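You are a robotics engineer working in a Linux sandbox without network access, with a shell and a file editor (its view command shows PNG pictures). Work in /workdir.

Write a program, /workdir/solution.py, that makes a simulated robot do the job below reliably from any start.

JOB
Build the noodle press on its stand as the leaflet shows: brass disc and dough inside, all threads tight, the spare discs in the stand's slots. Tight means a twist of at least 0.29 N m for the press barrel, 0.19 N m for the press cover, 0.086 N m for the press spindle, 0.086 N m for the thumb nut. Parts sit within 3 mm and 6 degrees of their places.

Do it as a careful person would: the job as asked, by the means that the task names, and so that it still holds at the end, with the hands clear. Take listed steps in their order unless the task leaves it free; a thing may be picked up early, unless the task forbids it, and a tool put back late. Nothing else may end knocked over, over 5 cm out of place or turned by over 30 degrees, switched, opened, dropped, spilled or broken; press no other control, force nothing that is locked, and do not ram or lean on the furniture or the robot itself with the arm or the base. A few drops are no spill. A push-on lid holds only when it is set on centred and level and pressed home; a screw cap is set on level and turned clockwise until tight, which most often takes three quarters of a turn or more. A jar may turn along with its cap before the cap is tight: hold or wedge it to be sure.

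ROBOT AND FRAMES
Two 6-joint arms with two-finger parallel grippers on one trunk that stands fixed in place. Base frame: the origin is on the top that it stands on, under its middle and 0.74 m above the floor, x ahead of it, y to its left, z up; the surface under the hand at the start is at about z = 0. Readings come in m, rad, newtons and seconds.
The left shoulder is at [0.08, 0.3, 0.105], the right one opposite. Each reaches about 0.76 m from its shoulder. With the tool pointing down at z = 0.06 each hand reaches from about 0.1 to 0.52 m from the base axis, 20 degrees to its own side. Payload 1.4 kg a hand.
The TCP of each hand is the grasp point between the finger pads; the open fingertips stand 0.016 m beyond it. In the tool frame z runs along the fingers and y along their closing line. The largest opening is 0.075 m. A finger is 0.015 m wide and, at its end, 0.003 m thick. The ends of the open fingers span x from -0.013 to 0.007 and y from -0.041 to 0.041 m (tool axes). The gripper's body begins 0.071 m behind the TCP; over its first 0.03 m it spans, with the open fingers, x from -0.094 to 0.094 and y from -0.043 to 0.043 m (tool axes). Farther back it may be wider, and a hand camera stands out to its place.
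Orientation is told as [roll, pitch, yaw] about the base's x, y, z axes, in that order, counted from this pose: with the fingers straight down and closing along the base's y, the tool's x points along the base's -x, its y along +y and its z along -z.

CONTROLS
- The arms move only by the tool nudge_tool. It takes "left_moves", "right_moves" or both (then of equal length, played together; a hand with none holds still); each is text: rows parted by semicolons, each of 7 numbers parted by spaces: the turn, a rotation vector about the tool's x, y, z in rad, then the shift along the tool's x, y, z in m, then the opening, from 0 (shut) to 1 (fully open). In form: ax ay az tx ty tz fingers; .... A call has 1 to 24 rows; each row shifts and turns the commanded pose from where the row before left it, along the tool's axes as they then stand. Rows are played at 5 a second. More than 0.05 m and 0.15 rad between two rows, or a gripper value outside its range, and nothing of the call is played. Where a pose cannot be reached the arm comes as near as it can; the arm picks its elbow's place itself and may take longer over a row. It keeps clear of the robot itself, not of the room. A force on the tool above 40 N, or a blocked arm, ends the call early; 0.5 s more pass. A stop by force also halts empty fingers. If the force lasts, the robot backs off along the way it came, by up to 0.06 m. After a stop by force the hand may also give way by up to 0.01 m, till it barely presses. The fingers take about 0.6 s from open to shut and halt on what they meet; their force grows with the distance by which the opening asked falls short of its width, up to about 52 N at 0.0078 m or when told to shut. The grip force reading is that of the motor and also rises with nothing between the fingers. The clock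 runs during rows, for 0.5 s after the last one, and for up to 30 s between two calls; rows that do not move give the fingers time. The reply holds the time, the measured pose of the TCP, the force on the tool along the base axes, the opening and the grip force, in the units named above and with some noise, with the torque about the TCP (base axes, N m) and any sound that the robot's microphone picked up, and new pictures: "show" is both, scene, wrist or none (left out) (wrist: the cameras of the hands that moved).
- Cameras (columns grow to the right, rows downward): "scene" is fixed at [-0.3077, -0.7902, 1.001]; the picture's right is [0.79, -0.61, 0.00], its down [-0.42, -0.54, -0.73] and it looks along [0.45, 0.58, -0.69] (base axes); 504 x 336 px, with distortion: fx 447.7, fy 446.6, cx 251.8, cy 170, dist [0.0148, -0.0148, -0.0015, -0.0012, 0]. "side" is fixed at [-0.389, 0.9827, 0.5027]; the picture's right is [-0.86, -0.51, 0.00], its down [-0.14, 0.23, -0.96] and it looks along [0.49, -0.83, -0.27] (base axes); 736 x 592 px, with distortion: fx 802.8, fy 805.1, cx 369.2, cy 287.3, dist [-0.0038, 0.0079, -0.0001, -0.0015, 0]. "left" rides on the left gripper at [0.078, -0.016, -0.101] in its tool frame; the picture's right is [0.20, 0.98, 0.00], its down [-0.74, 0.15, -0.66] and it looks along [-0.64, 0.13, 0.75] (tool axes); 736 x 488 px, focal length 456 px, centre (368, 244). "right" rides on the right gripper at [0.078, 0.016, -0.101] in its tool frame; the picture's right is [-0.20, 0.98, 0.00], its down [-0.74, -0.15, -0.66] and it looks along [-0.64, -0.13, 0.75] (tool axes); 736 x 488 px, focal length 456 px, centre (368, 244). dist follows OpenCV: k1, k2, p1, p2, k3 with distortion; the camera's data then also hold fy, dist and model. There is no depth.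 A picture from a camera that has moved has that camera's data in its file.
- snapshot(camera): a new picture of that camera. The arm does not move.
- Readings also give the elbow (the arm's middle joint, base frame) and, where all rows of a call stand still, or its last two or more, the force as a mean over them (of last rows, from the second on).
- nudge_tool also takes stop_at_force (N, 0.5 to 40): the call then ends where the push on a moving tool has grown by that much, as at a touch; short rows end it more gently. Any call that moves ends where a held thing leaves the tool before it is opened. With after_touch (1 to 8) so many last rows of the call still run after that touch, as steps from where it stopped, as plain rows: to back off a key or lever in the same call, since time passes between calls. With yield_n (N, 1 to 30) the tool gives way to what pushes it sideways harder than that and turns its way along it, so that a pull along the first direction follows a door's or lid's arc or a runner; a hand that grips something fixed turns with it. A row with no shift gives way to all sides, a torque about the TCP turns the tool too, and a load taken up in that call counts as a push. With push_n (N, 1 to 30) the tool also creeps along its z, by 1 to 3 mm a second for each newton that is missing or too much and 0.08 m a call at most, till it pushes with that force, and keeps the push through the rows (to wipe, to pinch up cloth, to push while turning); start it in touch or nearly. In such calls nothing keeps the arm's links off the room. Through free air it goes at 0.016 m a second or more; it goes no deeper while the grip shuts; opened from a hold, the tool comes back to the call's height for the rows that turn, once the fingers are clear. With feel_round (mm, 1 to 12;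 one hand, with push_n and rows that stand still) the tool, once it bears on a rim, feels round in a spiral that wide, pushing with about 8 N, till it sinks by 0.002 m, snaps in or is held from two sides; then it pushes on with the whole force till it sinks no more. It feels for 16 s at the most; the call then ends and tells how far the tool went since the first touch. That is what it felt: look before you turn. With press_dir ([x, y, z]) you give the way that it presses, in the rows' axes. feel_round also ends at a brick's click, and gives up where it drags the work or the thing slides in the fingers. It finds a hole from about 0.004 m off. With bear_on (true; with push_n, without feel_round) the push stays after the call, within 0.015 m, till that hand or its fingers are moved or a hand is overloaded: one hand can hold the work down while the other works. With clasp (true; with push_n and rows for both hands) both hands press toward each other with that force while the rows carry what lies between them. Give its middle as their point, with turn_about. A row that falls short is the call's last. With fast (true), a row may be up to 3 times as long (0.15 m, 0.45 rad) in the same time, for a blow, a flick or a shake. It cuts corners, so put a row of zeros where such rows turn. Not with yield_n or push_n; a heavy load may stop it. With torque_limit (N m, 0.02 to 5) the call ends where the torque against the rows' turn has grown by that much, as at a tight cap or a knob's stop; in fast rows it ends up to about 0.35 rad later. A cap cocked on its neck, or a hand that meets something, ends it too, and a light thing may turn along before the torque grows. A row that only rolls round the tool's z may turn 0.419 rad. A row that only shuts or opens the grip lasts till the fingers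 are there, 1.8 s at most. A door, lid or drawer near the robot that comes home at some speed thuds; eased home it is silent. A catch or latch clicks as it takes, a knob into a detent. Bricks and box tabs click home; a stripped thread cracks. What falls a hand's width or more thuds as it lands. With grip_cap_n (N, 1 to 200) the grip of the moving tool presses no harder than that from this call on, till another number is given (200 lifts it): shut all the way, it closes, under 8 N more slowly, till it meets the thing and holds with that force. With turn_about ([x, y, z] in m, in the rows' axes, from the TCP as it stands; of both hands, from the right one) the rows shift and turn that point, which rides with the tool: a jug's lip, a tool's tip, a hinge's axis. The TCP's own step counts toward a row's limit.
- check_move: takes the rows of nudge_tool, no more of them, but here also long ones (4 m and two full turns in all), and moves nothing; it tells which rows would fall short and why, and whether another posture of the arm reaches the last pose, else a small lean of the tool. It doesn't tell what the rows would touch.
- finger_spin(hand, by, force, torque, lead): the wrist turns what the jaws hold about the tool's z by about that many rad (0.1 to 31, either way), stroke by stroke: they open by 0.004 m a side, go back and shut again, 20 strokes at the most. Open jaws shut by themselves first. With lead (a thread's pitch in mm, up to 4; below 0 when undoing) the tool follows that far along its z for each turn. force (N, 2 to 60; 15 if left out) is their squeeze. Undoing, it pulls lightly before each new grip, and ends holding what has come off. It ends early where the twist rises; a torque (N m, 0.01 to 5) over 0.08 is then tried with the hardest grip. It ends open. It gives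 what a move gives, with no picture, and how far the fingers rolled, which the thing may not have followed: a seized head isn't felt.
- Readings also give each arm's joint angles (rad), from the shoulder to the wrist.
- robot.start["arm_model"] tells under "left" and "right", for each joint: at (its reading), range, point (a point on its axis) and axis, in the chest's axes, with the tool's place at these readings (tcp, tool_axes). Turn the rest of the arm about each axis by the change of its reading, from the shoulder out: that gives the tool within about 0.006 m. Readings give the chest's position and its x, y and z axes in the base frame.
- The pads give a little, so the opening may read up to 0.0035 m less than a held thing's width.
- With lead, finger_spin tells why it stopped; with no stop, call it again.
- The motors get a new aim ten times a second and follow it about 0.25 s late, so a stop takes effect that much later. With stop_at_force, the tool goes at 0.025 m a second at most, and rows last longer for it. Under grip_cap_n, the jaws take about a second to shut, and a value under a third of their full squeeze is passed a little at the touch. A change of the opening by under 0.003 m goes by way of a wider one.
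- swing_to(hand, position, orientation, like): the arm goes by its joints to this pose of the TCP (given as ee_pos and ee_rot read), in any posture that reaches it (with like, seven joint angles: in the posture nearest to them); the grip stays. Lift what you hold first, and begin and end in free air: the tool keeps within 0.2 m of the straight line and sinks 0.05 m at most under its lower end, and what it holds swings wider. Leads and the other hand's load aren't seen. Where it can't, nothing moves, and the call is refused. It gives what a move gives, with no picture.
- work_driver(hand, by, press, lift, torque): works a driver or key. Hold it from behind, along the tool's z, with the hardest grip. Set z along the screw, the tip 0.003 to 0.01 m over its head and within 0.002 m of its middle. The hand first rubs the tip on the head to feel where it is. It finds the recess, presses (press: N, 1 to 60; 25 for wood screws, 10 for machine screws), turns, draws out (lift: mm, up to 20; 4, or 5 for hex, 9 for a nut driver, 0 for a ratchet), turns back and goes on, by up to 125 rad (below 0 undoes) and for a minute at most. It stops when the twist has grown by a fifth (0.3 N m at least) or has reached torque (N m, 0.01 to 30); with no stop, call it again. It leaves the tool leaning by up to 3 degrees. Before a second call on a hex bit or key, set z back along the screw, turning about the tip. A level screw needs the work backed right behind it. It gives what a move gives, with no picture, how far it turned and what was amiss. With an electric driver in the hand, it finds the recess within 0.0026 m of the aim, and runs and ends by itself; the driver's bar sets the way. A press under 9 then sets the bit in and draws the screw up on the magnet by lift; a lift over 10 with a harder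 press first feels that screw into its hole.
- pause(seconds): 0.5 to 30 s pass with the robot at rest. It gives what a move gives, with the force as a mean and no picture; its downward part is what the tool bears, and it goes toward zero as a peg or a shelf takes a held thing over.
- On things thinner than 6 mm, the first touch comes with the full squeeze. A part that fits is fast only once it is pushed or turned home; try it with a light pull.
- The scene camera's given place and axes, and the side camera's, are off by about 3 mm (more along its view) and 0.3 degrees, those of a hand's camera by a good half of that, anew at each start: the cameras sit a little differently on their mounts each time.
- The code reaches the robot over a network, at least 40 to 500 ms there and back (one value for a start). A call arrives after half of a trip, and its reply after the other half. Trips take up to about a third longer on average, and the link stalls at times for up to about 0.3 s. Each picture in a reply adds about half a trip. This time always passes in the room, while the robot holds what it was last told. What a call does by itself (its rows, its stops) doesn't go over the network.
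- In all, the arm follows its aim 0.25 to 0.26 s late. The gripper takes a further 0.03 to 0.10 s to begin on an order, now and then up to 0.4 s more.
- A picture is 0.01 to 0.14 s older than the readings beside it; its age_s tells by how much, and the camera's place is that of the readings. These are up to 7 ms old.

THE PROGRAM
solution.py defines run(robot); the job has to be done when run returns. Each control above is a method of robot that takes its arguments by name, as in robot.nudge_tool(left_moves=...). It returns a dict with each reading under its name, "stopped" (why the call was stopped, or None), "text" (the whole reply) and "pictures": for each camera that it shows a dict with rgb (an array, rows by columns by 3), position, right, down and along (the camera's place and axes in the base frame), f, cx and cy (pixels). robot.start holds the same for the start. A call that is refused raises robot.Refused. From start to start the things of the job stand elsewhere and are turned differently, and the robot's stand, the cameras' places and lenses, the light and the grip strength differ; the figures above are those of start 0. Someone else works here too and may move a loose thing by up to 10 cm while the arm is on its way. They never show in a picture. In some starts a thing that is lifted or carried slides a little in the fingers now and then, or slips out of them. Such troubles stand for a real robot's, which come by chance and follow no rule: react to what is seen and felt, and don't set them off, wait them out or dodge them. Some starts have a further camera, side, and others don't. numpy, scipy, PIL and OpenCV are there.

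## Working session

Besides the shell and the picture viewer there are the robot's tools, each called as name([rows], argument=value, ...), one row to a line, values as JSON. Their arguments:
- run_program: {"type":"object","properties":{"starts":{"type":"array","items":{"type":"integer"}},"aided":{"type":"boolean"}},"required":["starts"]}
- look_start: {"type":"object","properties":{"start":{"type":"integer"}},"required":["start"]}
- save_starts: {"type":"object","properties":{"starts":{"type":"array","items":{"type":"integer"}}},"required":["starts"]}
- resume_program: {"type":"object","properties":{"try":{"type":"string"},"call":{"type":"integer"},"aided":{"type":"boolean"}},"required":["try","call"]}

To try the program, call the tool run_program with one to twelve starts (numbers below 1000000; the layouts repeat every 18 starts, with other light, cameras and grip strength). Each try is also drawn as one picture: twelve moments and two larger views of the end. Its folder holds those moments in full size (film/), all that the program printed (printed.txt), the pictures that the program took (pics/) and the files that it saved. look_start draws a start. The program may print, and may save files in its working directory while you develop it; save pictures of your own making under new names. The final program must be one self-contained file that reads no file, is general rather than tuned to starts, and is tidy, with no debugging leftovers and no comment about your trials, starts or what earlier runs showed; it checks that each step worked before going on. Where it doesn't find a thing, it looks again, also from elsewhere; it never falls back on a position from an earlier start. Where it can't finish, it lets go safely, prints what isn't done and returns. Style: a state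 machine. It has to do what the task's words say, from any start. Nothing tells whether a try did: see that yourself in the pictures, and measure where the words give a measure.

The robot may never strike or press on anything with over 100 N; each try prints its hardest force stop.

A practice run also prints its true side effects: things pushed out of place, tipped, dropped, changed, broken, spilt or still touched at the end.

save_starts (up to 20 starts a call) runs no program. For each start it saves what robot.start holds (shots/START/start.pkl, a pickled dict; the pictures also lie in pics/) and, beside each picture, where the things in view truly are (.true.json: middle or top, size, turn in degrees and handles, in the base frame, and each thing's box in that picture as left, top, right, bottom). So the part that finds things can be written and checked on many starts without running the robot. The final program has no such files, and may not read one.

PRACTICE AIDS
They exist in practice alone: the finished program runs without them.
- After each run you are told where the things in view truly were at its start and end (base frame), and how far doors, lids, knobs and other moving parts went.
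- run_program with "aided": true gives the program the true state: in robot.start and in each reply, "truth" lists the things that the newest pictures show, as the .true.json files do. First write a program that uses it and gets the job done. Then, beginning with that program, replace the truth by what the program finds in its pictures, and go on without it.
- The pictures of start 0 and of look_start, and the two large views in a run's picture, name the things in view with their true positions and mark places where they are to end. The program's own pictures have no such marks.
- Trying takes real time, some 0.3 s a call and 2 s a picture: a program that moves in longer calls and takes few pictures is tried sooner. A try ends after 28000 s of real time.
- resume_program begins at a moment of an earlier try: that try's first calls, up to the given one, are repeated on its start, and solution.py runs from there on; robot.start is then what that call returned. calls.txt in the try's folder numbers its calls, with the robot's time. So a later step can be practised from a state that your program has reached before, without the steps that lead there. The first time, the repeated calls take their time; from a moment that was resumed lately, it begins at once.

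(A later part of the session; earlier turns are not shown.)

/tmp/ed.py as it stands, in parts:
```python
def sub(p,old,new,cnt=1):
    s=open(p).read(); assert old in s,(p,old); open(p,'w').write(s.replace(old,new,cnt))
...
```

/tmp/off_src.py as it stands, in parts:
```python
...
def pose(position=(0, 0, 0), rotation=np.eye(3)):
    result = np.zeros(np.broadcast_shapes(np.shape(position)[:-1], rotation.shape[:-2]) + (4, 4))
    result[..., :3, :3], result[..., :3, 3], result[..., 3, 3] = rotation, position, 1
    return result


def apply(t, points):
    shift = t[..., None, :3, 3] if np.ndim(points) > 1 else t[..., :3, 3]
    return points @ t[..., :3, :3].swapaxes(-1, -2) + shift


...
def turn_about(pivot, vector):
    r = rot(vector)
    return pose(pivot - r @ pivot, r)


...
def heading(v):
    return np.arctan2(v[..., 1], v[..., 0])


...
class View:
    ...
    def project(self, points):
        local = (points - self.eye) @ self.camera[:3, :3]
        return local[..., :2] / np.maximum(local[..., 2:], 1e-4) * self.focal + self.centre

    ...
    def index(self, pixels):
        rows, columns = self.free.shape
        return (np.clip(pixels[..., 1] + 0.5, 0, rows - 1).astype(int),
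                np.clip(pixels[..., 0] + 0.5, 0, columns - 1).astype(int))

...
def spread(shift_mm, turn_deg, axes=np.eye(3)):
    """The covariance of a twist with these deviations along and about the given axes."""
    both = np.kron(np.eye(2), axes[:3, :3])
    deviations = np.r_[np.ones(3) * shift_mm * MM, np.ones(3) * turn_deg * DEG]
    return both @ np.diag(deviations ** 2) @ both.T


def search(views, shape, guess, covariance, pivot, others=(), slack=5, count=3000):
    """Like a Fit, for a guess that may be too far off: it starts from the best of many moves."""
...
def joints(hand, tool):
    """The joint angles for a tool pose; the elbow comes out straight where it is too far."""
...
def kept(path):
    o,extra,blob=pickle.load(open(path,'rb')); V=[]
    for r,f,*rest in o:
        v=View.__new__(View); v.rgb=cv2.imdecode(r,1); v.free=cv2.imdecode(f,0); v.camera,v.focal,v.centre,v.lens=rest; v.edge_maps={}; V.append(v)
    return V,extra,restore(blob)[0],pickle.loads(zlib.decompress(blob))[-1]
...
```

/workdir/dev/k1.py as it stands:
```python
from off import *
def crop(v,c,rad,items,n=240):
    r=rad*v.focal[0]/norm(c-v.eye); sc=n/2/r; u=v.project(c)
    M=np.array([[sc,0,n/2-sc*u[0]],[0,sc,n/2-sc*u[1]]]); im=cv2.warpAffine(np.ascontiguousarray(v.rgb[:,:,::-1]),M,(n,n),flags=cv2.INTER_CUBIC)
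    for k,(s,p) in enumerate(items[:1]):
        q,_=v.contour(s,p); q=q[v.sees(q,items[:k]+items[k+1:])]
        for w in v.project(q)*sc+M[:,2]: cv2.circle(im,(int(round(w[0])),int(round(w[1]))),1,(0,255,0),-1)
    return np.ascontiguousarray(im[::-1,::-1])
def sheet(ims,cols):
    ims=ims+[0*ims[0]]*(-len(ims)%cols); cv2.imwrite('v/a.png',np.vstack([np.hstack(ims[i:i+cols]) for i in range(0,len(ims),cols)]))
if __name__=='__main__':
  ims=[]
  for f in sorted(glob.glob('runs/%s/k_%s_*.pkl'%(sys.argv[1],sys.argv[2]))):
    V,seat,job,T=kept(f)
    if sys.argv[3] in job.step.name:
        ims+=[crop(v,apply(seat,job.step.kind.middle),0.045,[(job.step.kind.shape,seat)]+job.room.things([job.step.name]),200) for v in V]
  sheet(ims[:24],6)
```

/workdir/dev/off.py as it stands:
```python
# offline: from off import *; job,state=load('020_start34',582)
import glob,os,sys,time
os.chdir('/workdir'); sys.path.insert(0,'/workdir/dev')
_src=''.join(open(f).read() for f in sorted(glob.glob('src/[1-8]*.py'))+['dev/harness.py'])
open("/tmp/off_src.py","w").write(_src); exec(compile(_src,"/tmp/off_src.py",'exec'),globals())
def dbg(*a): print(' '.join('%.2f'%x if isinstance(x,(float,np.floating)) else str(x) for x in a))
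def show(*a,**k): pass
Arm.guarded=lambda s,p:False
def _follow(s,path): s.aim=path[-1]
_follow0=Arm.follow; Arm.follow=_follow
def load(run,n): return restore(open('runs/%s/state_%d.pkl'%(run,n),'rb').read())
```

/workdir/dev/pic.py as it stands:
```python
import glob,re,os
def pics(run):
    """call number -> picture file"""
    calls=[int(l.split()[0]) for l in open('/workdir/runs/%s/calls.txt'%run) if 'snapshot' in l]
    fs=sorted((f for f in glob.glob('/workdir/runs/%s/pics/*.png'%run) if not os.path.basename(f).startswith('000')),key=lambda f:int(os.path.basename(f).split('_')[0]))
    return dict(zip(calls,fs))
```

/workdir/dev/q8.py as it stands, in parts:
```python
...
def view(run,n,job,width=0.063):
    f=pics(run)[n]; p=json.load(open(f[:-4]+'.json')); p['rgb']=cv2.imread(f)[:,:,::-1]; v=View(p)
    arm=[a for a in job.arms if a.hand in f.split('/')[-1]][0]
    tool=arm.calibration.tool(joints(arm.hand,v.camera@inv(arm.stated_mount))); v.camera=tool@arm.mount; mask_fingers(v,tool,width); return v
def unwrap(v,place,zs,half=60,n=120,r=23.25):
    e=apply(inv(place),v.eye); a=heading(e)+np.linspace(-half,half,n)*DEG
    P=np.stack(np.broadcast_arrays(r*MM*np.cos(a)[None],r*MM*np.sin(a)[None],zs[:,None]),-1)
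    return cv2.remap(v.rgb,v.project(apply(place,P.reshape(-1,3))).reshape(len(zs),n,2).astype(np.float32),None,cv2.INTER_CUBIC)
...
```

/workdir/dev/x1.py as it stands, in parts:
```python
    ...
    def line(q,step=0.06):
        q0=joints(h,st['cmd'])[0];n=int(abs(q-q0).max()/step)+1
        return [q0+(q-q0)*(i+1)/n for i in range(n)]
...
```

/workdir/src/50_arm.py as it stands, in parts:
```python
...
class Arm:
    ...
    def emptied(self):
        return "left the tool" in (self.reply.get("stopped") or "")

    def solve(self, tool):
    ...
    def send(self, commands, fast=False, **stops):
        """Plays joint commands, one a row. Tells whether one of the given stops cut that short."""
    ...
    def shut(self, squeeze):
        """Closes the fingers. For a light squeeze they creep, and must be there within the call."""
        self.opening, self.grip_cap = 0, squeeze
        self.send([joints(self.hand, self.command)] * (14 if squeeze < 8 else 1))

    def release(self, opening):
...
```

resume_program(try="025_start66", call=135, aided=true)

```text
start 66: the program ran to its end; ended at 238 s after 7 calls; force stops 0; side effects: none; picture: runs/032_start66/film.png
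truly, at the start (base frame, m): six-sided ring middle [0.176, 0.132, 0.02], turned -86.0 degrees; brass disc middle [0.3, 0.165, 0.021], turned -90.0 degrees; steel disc middle [0.201, -0.03, 0.035], turned 180.0 degrees; copper disc middle [0.201, 0.03, 0.035], turned 180.0 degrees; black disc middle [0.201, 0.0, 0.035], turned 180.0 degrees; dough roll middle [0.236, 0.354, 0.028], turned -145.0 degrees; piston middle [0.371, 0.35, 0.012], turned 178.0 degrees; cross handle middle [0.245, -0.255, 0.025], turned 0.0 degrees; press barrel middle [0.317, 0.357, 0.024], turned -2.0 degrees; press cover middle [0.435, -0.32, 0.019], turned -36.0 degrees; press spindle middle [0.375, -0.255, 0.064], turned -90.0 degrees; thumb nut middle [0.142, -0.186, 0.01], turned 79.0 degrees; egg pakoda middle [0.394, 0.471, 0.025], turned -60.0 degrees; red chutney pot middle [0.478, 0.471, 0.026], turned -90.0 degrees; egg pakoda middle [0.318, 0.471, 0.025], turned 160.0 degrees; platter middle [0.4, 0.51, 0.006], turned -90.0 degrees
truly, at the end (base frame, m): six-sided ring middle [0.176, 0.132, 0.02], turned -86.0 degrees; brass disc middle [0.3, 0.165, 0.021], turned -90.0 degrees; steel disc middle [0.201, -0.03, 0.035], turned 180.0 degrees; copper disc middle [0.201, 0.03, 0.035], turned 180.0 degrees; black disc middle [0.201, 0.0, 0.035], turned 180.0 degrees; dough roll middle [0.234, 0.353, 0.028], turned -145.0 degrees; piston middle [0.371, 0.35, 0.012], turned 178.0 degrees; cross handle middle [0.245, -0.255, 0.025], turned 0.0 degrees; press barrel middle [0.317, 0.357, 0.024], turned -2.0 degrees; press cover middle [0.435, -0.32, 0.019], turned -36.0 degrees; press spindle middle [0.375, -0.255, 0.064], turned -90.0 degrees; egg pakoda middle [0.318, 0.471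, 0.025], turned 160.0 degrees; egg pakoda middle [0.394, 0.471, 0.025], turned -60.0 degrees; egg pakoda middle [0.318, 0.549, 0.025], turned 90.0 degrees; platter middle [0.4, 0.51, 0.006], turned -90.0 degrees; egg pakoda middle [0.394, 0.549, 0.025], turned -130.0 degrees
226.5 0.0319 3.5
5 6 0.405 {'grip_cap_n': 3.5} 228.7 0.0319 3.5 0.0765 [0.233, 0.354, 0.052] None []
0 2 0.405 {'grip_cap_n': 3.5} 230.0 0.0319 3.6 0.0765 [0.233, 0.354, 0.052] None []
30 2 0.405 {} 231.3 0.0319 3.6 0.1361 [0.233, 0.354, 0.112] None []
-30 2 0.405 {} 232.6 0.0319 3.5 0.0839 [0.234, 0.353, 0.06] None []
0 2 0.405 {} 233.9 0.0319 3.3 0.0835 [0.234, 0.353, 0.059] None []
-4 5 0.405 {} 235.8 0.0319 3.7 0.0629 [0.235, 0.353, 0.039] None []
0 2 0.56 {} 237.4 0.042 0.1 0.0622 [0.234, 0.353, 0.028] None []
```

```bash
cd /workdir; export OMP_NUM_THREADS=1 OPENBLAS_NUM_THREADS=1; cp -r src src_old6; cat dev/ed.py; cd dev; python3 - <<'EOF'
from ed import *
sub('50_arm.py','''        """Closes the fingers. For a light squeeze they creep, and must be there within the call."""
        self.opening, self.grip_cap = 0, squeeze
        self.send([joints(self.hand, self.command)] * (14 if squeeze < 8 else 1))
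''','''        """Closes the fingers. On a soft thing they are then kept from going much further."""
        self.opening, self.grip_cap, soft = 0, squeeze, squeeze < 8
        self.send([joints(self.hand, self.command)] * (2 if soft else 1))
        if soft:
            self.opening = self.width - 1.8 * MM
''')
sub('50_arm.py','''        return "left the tool" in (self.reply.get("stopped") or "")
''','''        return ("left the tool" in (self.reply.get("stopped") or "")
                or self.reply[self.hand + "_grasp_force"] < 0.8)
''')
EOF
cat > q9.py <<'EOF'
from q8 import *
ims=[]
for f in sorted(glob.glob('runs/025_*/k_ends*')):
    V,pl,job,T=kept(f); K=KINDS[BARREL]; t=T[BARREL]
    print(f,len(V),'truth',t['yaw'],t['tilt'],{k:v for k,v in t.items() if k not in('name','yaw','tilt','box')},'axis',pl[:3,2],[round(norm(v.eye-apply(pl,K.middle)),3) for v in V])
    for v in V:
        p=search([v],K.shape,pl,spread(2.5,1),apply(pl,K.middle)).place
        ims.append(crop(v,apply(p,K.middle),0.058,[],256))
sheet(ims,6)
EOF
python3 q9.py | cut -c1-400
```

```text
def sub(p,old,new,cnt=1):
    s=open(p).read(); assert old in s,(p,old); open(p,'w').write(s.replace(old,new,cnt))
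def between(p,a,b,new):
    s=open(p).read(); i=s.index(a); j=s.index(b,i) if b else len(s); open(p,'w').write(s[:i]+new+s[j:])
runs/025_start59/k_ends_95.pkl 3 truth -175.0 90 {'centre': [0.315, 0.379, 0.024], 'size': [0.047, 0.047, 0.085], 'foot_top_z': [-0.008, 0.055]} axis [ 0.1 -1.   0. ] [np.float64(0.174), np.float64(0.172), np.float64(0.173)]
runs/025_start60/k_ends_95.pkl 3 truth 172.0 90 {'centre': [0.5, 0.406, 0.024], 'size': [0.047, 0.047, 0.085], 'foot_top_z': [-0.003, 0.05]} axis [-0.14 -0.99  0.  ] [np.float64(0.174), np.float64(0.171), np.float64(0.17)]
runs/025_start62/k_ends_95.pkl 3 truth 28.0 90 {'centre': [0.187, 0.186, 0.024], 'size': [0.047, 0.047, 0.085], 'foot_top_z': [-0.006, 0.053]} axis [ 0.46 -0.89  0.  ] [np.float64(0.173), np.float64(0.173), np.float64(0.173)]
runs/025_start66/k_ends_95.pkl 3 truth -2.0 90 {'centre': [0.317, 0.357, 0.024], 'size': [0.047, 0.047, 0.085], 'foot_top_z': [-0.009, 0.057]} axis [0.04 1.   0.  ] [np.float64(0.174), np.float64(0.174), np.float64(0.174)]
runs/025_start68/k_ends_104.pkl 3 truth 177.0 90 {'centre': [0.276, 0.318, 0.024], 'size': [0.047, 0.047, 0.085], 'foot_top_z': [-0.008, 0.056]} axis [0.05 1.   0.  ] [np.float64(0.175), np.float64(0.174), np.float64(0.174)]
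runs/025_start77/k_ends_104.pkl 3 truth -175.0 90 {'centre': [0.315, 0.379, 0.024], 'size': [0.047, 0.047, 0.085], 'foot_top_z': [-0.008, 0.055]} axis [-0.09  1.   -0.  ] [np.float64(0.175), np.float64(0.174), np.float64(0.173)]
runs/025_start78/k_ends_95.pkl 3 truth 172.0 90 {'centre': [0.5, 0.406, 0.024], 'size': [0.047, 0.047, 0.085], 'foot_top_z': [-0.003, 0.05]} axis [ 0.12  0.99 -0.  ] [np.float64(0.173), np.float64(0.171), np.float64(0.17)]
runs/025_start86/k_ends_95.pkl 3 truth 177.0 90 {'centre': [0.276, 0.318, 0.024], 'size': [0.047, 0.047, 0.085], 'foot_top_z': [-0.008, 0.056]} axis [-0.05 -1.   -0.  ] [np.float64(0.175), np.float64(0.174), np.float64(0.174)]Traceback (most recent call last):
  File "<stdin>", line 2, in <module>
  File "/workdir/dev/ed.py", line 2, in sub
    s=open(p).read(); assert old in s,(p,old); open(p,'w').write(s.replace(old,new,cnt))
      ~~~~^^^
FileNotFoundError: [Errno 2] No such file or directory: '50_arm.py'
```

View /workdir/v/a.png

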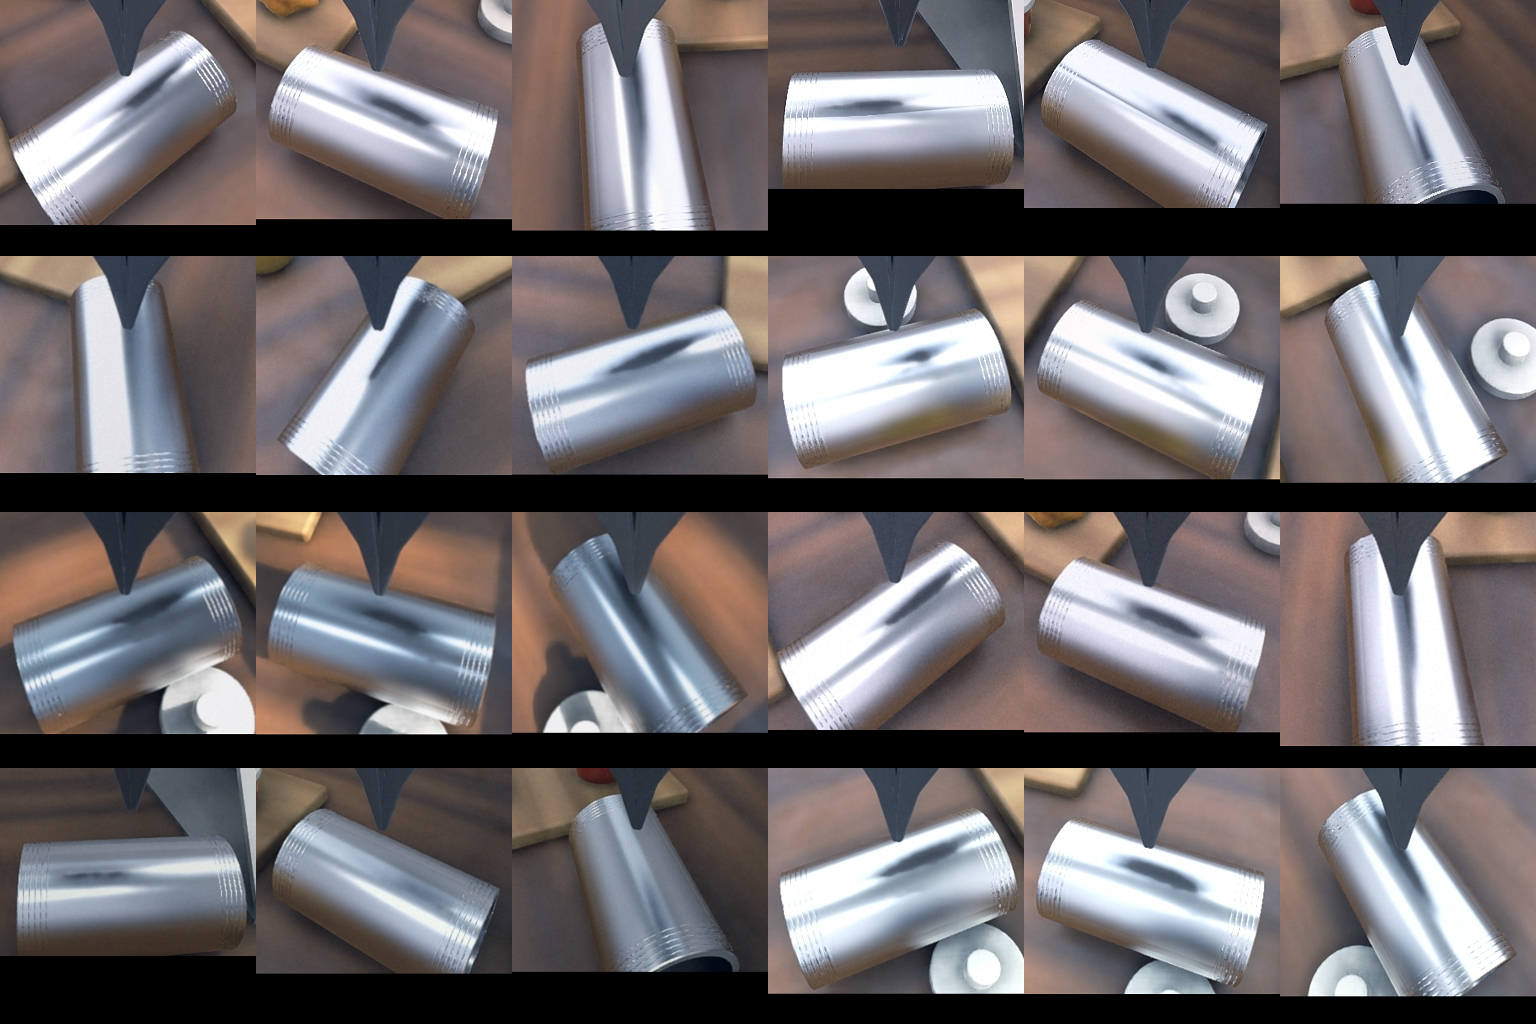

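```bash
cd /workdir; export OMP_NUM_THREADS=1 OPENBLAS_NUM_THREADS=1; cd dev; python3 - <<'EOF'
from ed import *
p='../src/50_arm.py'
sub(p,'''        """Closes the fingers. For a light squeeze they creep, and must be there within the call."""
        self.opening, self.grip_cap = 0, squeeze
        self.send([joints(self.hand, self.command)] * (14 if squeeze < 8 else 1))
''','''        """Closes the fingers. On a soft thing they are then kept from going much further."""
        self.opening, self.grip_cap, soft = 0, squeeze, squeeze < 8
        self.send([joints(self.hand, self.command)] * (2 if soft else 1))
        if soft:
            self.opening = self.width - 1.8 * MM
''')
sub(p,'''        return "left the tool" in (self.reply.get("stopped") or "")
''','''        return ("left the tool" in (self.reply.get("stopped") or "")
                or self.reply[self.hand + "_grasp_force"] < 0.8)
''')
EOF
cat > q9.py <<'EOF'
from q8 import *
ims=[]
for f in sorted(glob.glob('runs/025_*/k_ends*')):
    V,pl,job,T=kept(f); K=KINDS[BARREL]; t=T[BARREL]; y=t['yaw']*DEG
    if pl[:3,2]@[np.sin(y),-np.cos(y),0]<0: pl=pl@turn_about(K.middle,np.pi*X)
    for v in V:
        fit=search([v],K.shape,pl,spread(2.5,1),apply(pl,K.middle)); p=fit.place
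        print(f[5:16],'%.2f'%fit.score,(inv(pl)@p@pose(K.middle))[:3,3]/MM)
        zs=np.r_[np.arange(-3,17,0.08),np.arange(68,88,0.08)]
        im=np.ascontiguousarray(unwrap(v,p,zs*MM,n=120)[:,:,::-1].transpose(1,0,2))
        for z in (0,10,12,73,75,85): k=np.abs(zs-z).argmin(); cv2.line(im,(k,0),(k,12),(0,0,255))
        ims.append(im)
sheet(ims,3)
EOF
python3 q9.py | cut -c1-400
```

```text
025_start59 0.51 [ 1.96 -0.87 41.69]
025_start59 0.46 [ 1.75 -0.17 43.19]
025_start59 0.52 [ 3.47  4.56 47.36]
025_start60 0.68 [ 1.42 -1.21 43.28]
025_start60 0.63 [ 1.66 -2.13 43.92]
025_start60 0.57 [ 1.8  -2.45 42.96]
025_start62 0.53 [-1.28  1.9  41.18]
025_start62 0.52 [-1.18  1.63 41.63]
025_start62 0.39 [-0.37  0.75 42.1 ]
025_start66 0.53 [-0.18  1.68 42.57]
025_start66 0.57 [-0.55  2.57 42.94]
025_start66 0.55 [ 0.29  2.65 42.74]
025_start68 0.47 [-0.33 -1.76 42.32]
025_start68 0.41 [-0.94 -2.01 42.4 ]
025_start68 0.40 [-0.74 -1.65 42.74]
025_start77 0.49 [ 0.18  0.46 41.71]
025_start77 0.49 [ 0.84 -0.17 43.08]
025_start77 0.46 [ 0.78  5.98 47.65]
025_start78 0.57 [ 0.58 -1.19 43.22]
025_start78 0.61 [ 0.24 -2.03 43.79]
025_start78 0.51 [ 0.6  -2.41 43.1 ]
025_start86 0.47 [ 3.61  3.69 42.96]
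025_start86 0.51 [ 0.7  -2.2  42.35]
025_start86 0.52 [ 1.37 -0.76 43.74]
```

View /workdir/v/a.png

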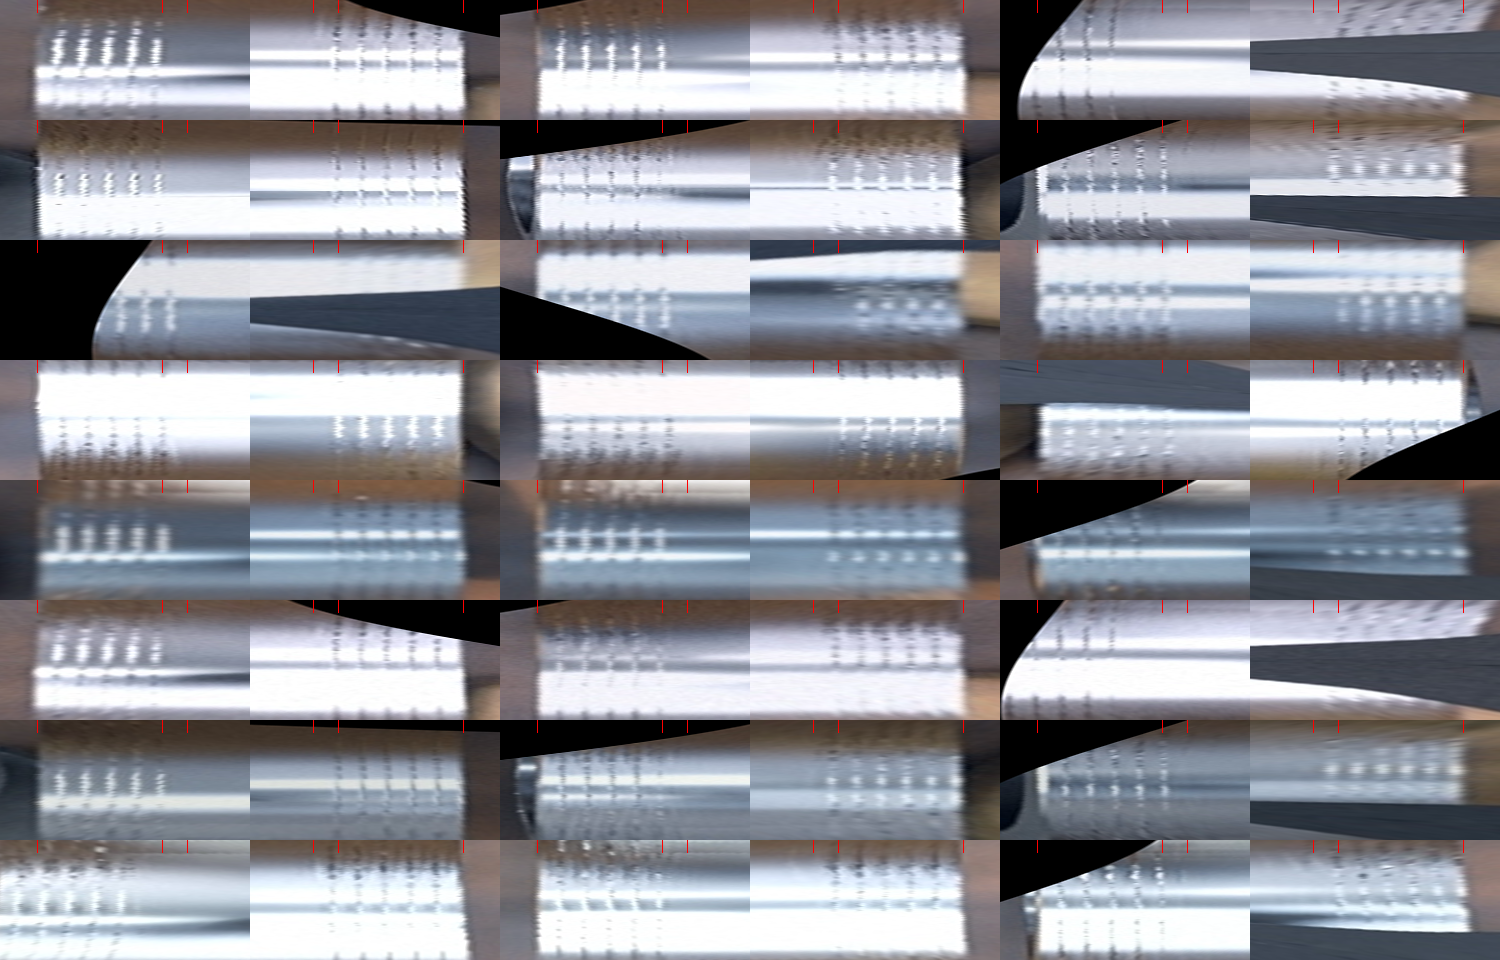

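```bash
cd /workdir/dev; export OMP_NUM_THREADS=1 OPENBLAS_NUM_THREADS=1; python3 q8.py; cp ../v/a.png ../v/b.png; cat > q10.py <<'EOF'
from q8 import *
ims=[]
for s,k in((60,0),(78,0),(59,1),(66,1)):
    V,pl,job,T=kept(glob.glob('runs/025_start%d/k_ends*'%s)[0]); K=KINDS[BARREL]
    if pl[1,2]<0: pl=pl@turn_about(K.middle,np.pi*X)
    v=V[k]; p=search([v],K.shape,pl,spread(2.5,1),apply(pl,K.middle)).place
    for z in(0.006,0.079): ims.append(crop(v,apply(p,z*Z)+0.018*Z,0.024,[],380))
sheet(ims,4)
EOF
python3 q10.py
```

```text
(no output)
```

View /workdir/v/a.png

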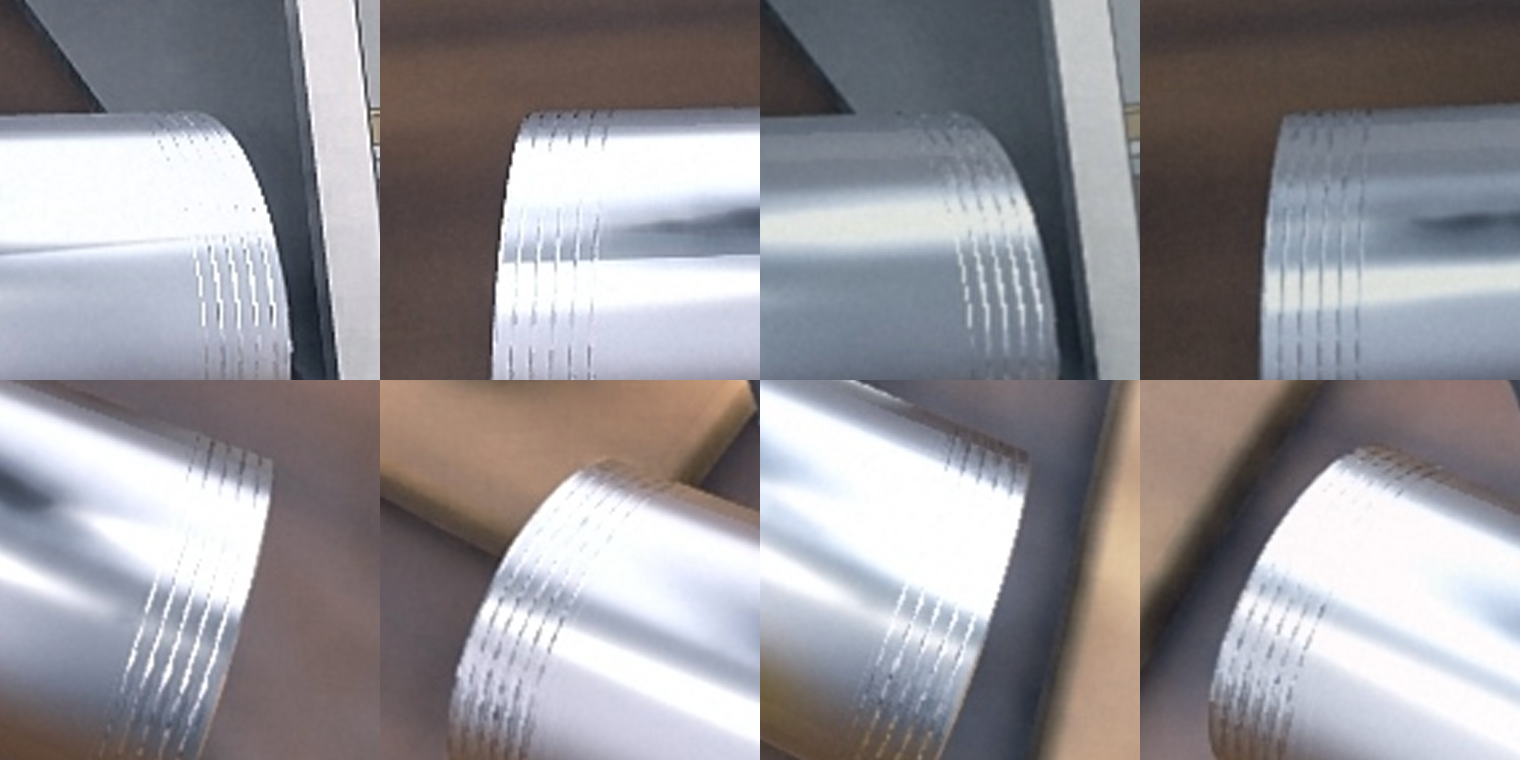

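View /workdir/v/b.png

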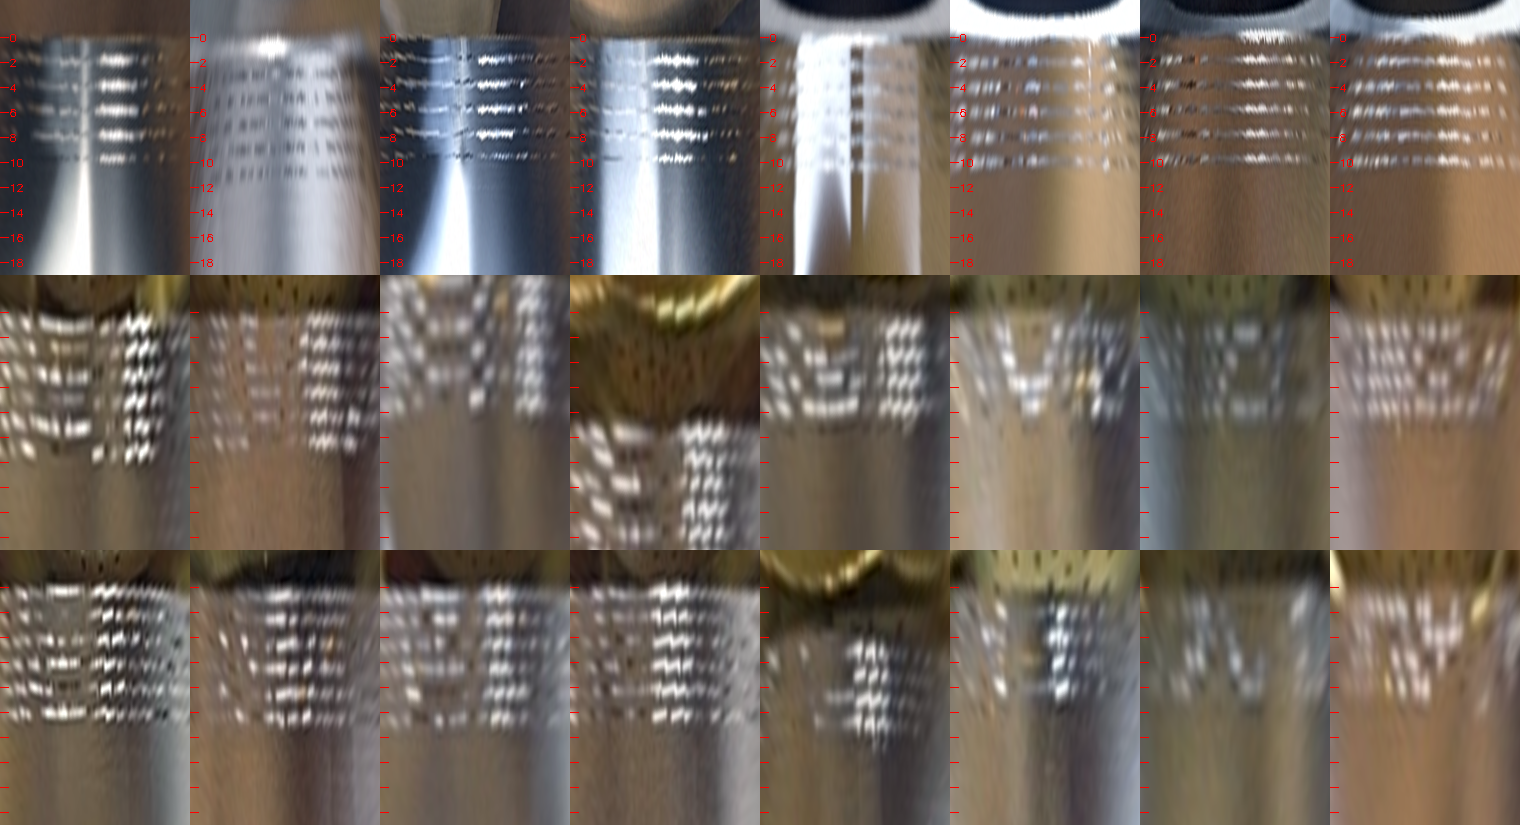

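```bash
cd /workdir/dev; export OMP_NUM_THREADS=1 OPENBLAS_NUM_THREADS=1; cat > q11.py <<'EOF'
from q8 import *
K=KINDS[BARREL]; OVER=turn_about(K.middle,np.pi*X)
def rings(view,place):
    angles=heading(apply(inv(place),view.eye))+np.linspace(-55,55,110)*DEG
    zs=np.arange(1,15,0.1)+0.05
    P=apply(place,np.stack(np.broadcast_arrays(23.25*np.cos(angles),23.25*np.sin(angles),zs[:,None]),-1)*MM)
    px=view.project(P); L=cv2.remap(view.lab[...,0],px.astype(np.float32),None,cv2.INTER_CUBIC)
    L=cv2.GaussianBlur(L,(0,0),2,None,0.5); F=L-cv2.blur(L,(1,21))
    F=(F*view.free[view.index(px)].all(0)).reshape(7,-1)
    T=F[2:4].mean(0)
    return F@T/F.shape[1],F[2]@F[3]/F.shape[1]
for f in sorted(glob.glob('runs/025_*/k_ends*')):
    V,pl,job,T=kept(f)
    y=T[BARREL]['yaw']*DEG; top=np.array([np.sin(y),-np.cos(y),0])*(-1 if f[14:16] in('62','66') else 1)
    if pl[:3,2]@top<0: pl=pl@OVER
    mid=apply(pl,K.middle); pl=search(V,K.shape,pl,spread(2,1),mid).place
    for v in V:
        fit=Fit([v],K.shape,pl,spread(0.7,0.3),(4,2),pivot=mid); p=fit.place; o=[]
        for q in(p,p@OVER):
            c,e=rings(v,q); ey=apply(inv(q),v.eye); o.append('%4.0f e%5.2f %s'%(np.arctan2(ey[2]-0.01,norm(ey[:2])-0.023)/DEG,e,c/(abs(e)+0.01)))
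        print(f[14:16],'%.2f'%fit.score,' | '.join(o))
EOF
python3 q11.py
```

```text
59 0.38   24 e32.53 [ 0.67  1.06  1.24  0.93  0.02 -0.    0.  ] |   -1 e 7.21 [ 0.76  1.02  1.01  1.01  0.95  0.16 -0.03]
59 0.42    5 e18.63 [0.98 1.02 1.05 1.   0.78 0.08 0.  ] |   19 e 6.71 [0.68 0.94 1.04 1.05 0.81 0.1  0.03]
59 0.37   -3 e 0.00 [0. 0. 0. 0. 0. 0. 0.] |   26 e 0.82 [ 0.71  0.79  1.28  1.17  0.84 -0.02 -0.04]
60 0.67   21 e 3.77 [ 0.96  1.01  1.03  1.03  0.67 -0.    0.01] |    4 e 3.29 [1.05 1.02 1.05 1.09 0.83 0.   0.  ]
60 0.63   -8 e 5.29 [ 0.81  1.01  1.03  1.04  0.25  0.03 -0.01] |   31 e 3.52 [0.82 1.04 1.06 1.17 1.08 0.25 0.  ]
60 0.56  -29 e 4.36 [ 1.16  1.13  1.11  1.06  1.    0.03 -0.01] |   48 e 2.36 [0.54 0.97 0.97 1.08 1.06 0.3  0.07]
62 0.52   31 e 0.14 [0.7  0.87 1.01 0.96 0.41 0.04 0.03] |   -8 e 0.00 [0. 0. 0. 0. 0. 0. 0.]
62 0.52   28 e 2.10 [ 1.08  1.19  1.23  1.18  0.21 -0.04  0.01] |   -4 e 3.85 [0.96 1.   1.01 1.   0.97 0.14 0.01]
62 0.39   18 e 6.78 [ 0.84  0.99  1.03  0.99  0.49  0.03 -0.01] |    6 e 5.29 [0.92 1.01 1.   1.04 0.93 0.13 0.01]
66 0.52   15 e 6.99 [0.92 0.96 1.02 1.04 0.8  0.03 0.01] |    9 e 8.88 [ 0.84  0.91  0.99  1.05  0.73  0.07 -0.  ]
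66 0.53    2 e 5.16 [ 0.99  1.01  1.04  1.05  0.49  0.03 -0.02] |   22 e 3.81 [0.88 1.02 1.04 1.02 1.04 0.28 0.05]
66 0.54   -7 e 2.65 [0.74 0.68 1.1  1.14 0.39 0.06 0.01] |   30 e 1.02 [ 0.57  0.88  1.44  1.07  0.81  0.17 -0.01]
68 0.48   17 e22.67 [ 1.01  0.97  0.98  1.03  0.82  0.07 -0.  ] |    7 e 3.50 [ 1.02  1.07  1.07  1.    0.87  0.12 -0.  ]
68 0.42    5 e13.08 [ 1.11  1.07  1.07  0.98  0.69  0.04 -0.  ] |   20 e 3.90 [ 0.83  1.04  1.02  1.02  1.01  0.23 -0.  ]
68 0.39   -6 e 1.25 [1.09 1.11 1.18 0.94 0.28 0.07 0.01] |   29 e 1.44 [ 0.7   1.07  1.09  1.01  0.97  0.21 -0.02]
77 0.38   23 e 4.90 [ 1.83  2.12  1.98  0.78  0.05  0.01 -0.02] |    0 e 3.31 [1.12 1.19 1.07 0.97 1.04 0.18 0.02]
77 0.32    4 e 3.47 [ 0.72  1.05  1.1   1.04  0.44  0.04 -0.03] |   19 e 4.36 [0.99 1.14 1.04 1.   0.32 0.04 0.04]
77 0.42   -5 e 0.00 [0. 0. 0. 0. 0. 0. 0.] |   28 e 0.22 [ 1.38  2.41  3.19  0.85  0.11 -0.08  0.03]
78 0.58   22 e11.17 [ 1.1   1.05  1.04  0.99  0.6   0.01 -0.  ] |    2 e 3.20 [ 1.02  1.08  1.07  0.99  0.7   0.03 -0.  ]
78 0.60   -7 e 4.88 [1.03 1.02 1.01 1.04 0.29 0.01 0.  ] |   31 e 3.92 [0.77 1.1  1.1  0.98 0.9  0.26 0.02]
78 0.50  -29 e 6.58 [ 0.8   0.94  1.02  1.06  0.94  0.08 -0.  ] |   48 e 1.86 [0.41 0.95 0.99 1.07 1.08 0.28 0.02]
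86 0.41   18 e 4.71 [ 1.19  1.31  1.55  0.92  0.04 -0.01 -0.01] |    5 e 4.28 [1.12 1.09 1.15 1.17 1.12 0.23 0.01]
86 0.50    6 e 6.54 [0.62 0.89 1.14 1.02 0.53 0.02 0.01] |   18 e 4.51 [0.9  0.89 0.86 1.39 1.11 0.22 0.08]
86 0.43   -4 e 3.82 [1.42 1.07 1.09 1.03 0.71 0.18 0.  ] |   27 e 0.89 [ 0.95  0.99  1.85  1.61  0.14 -0.05  0.04]
```

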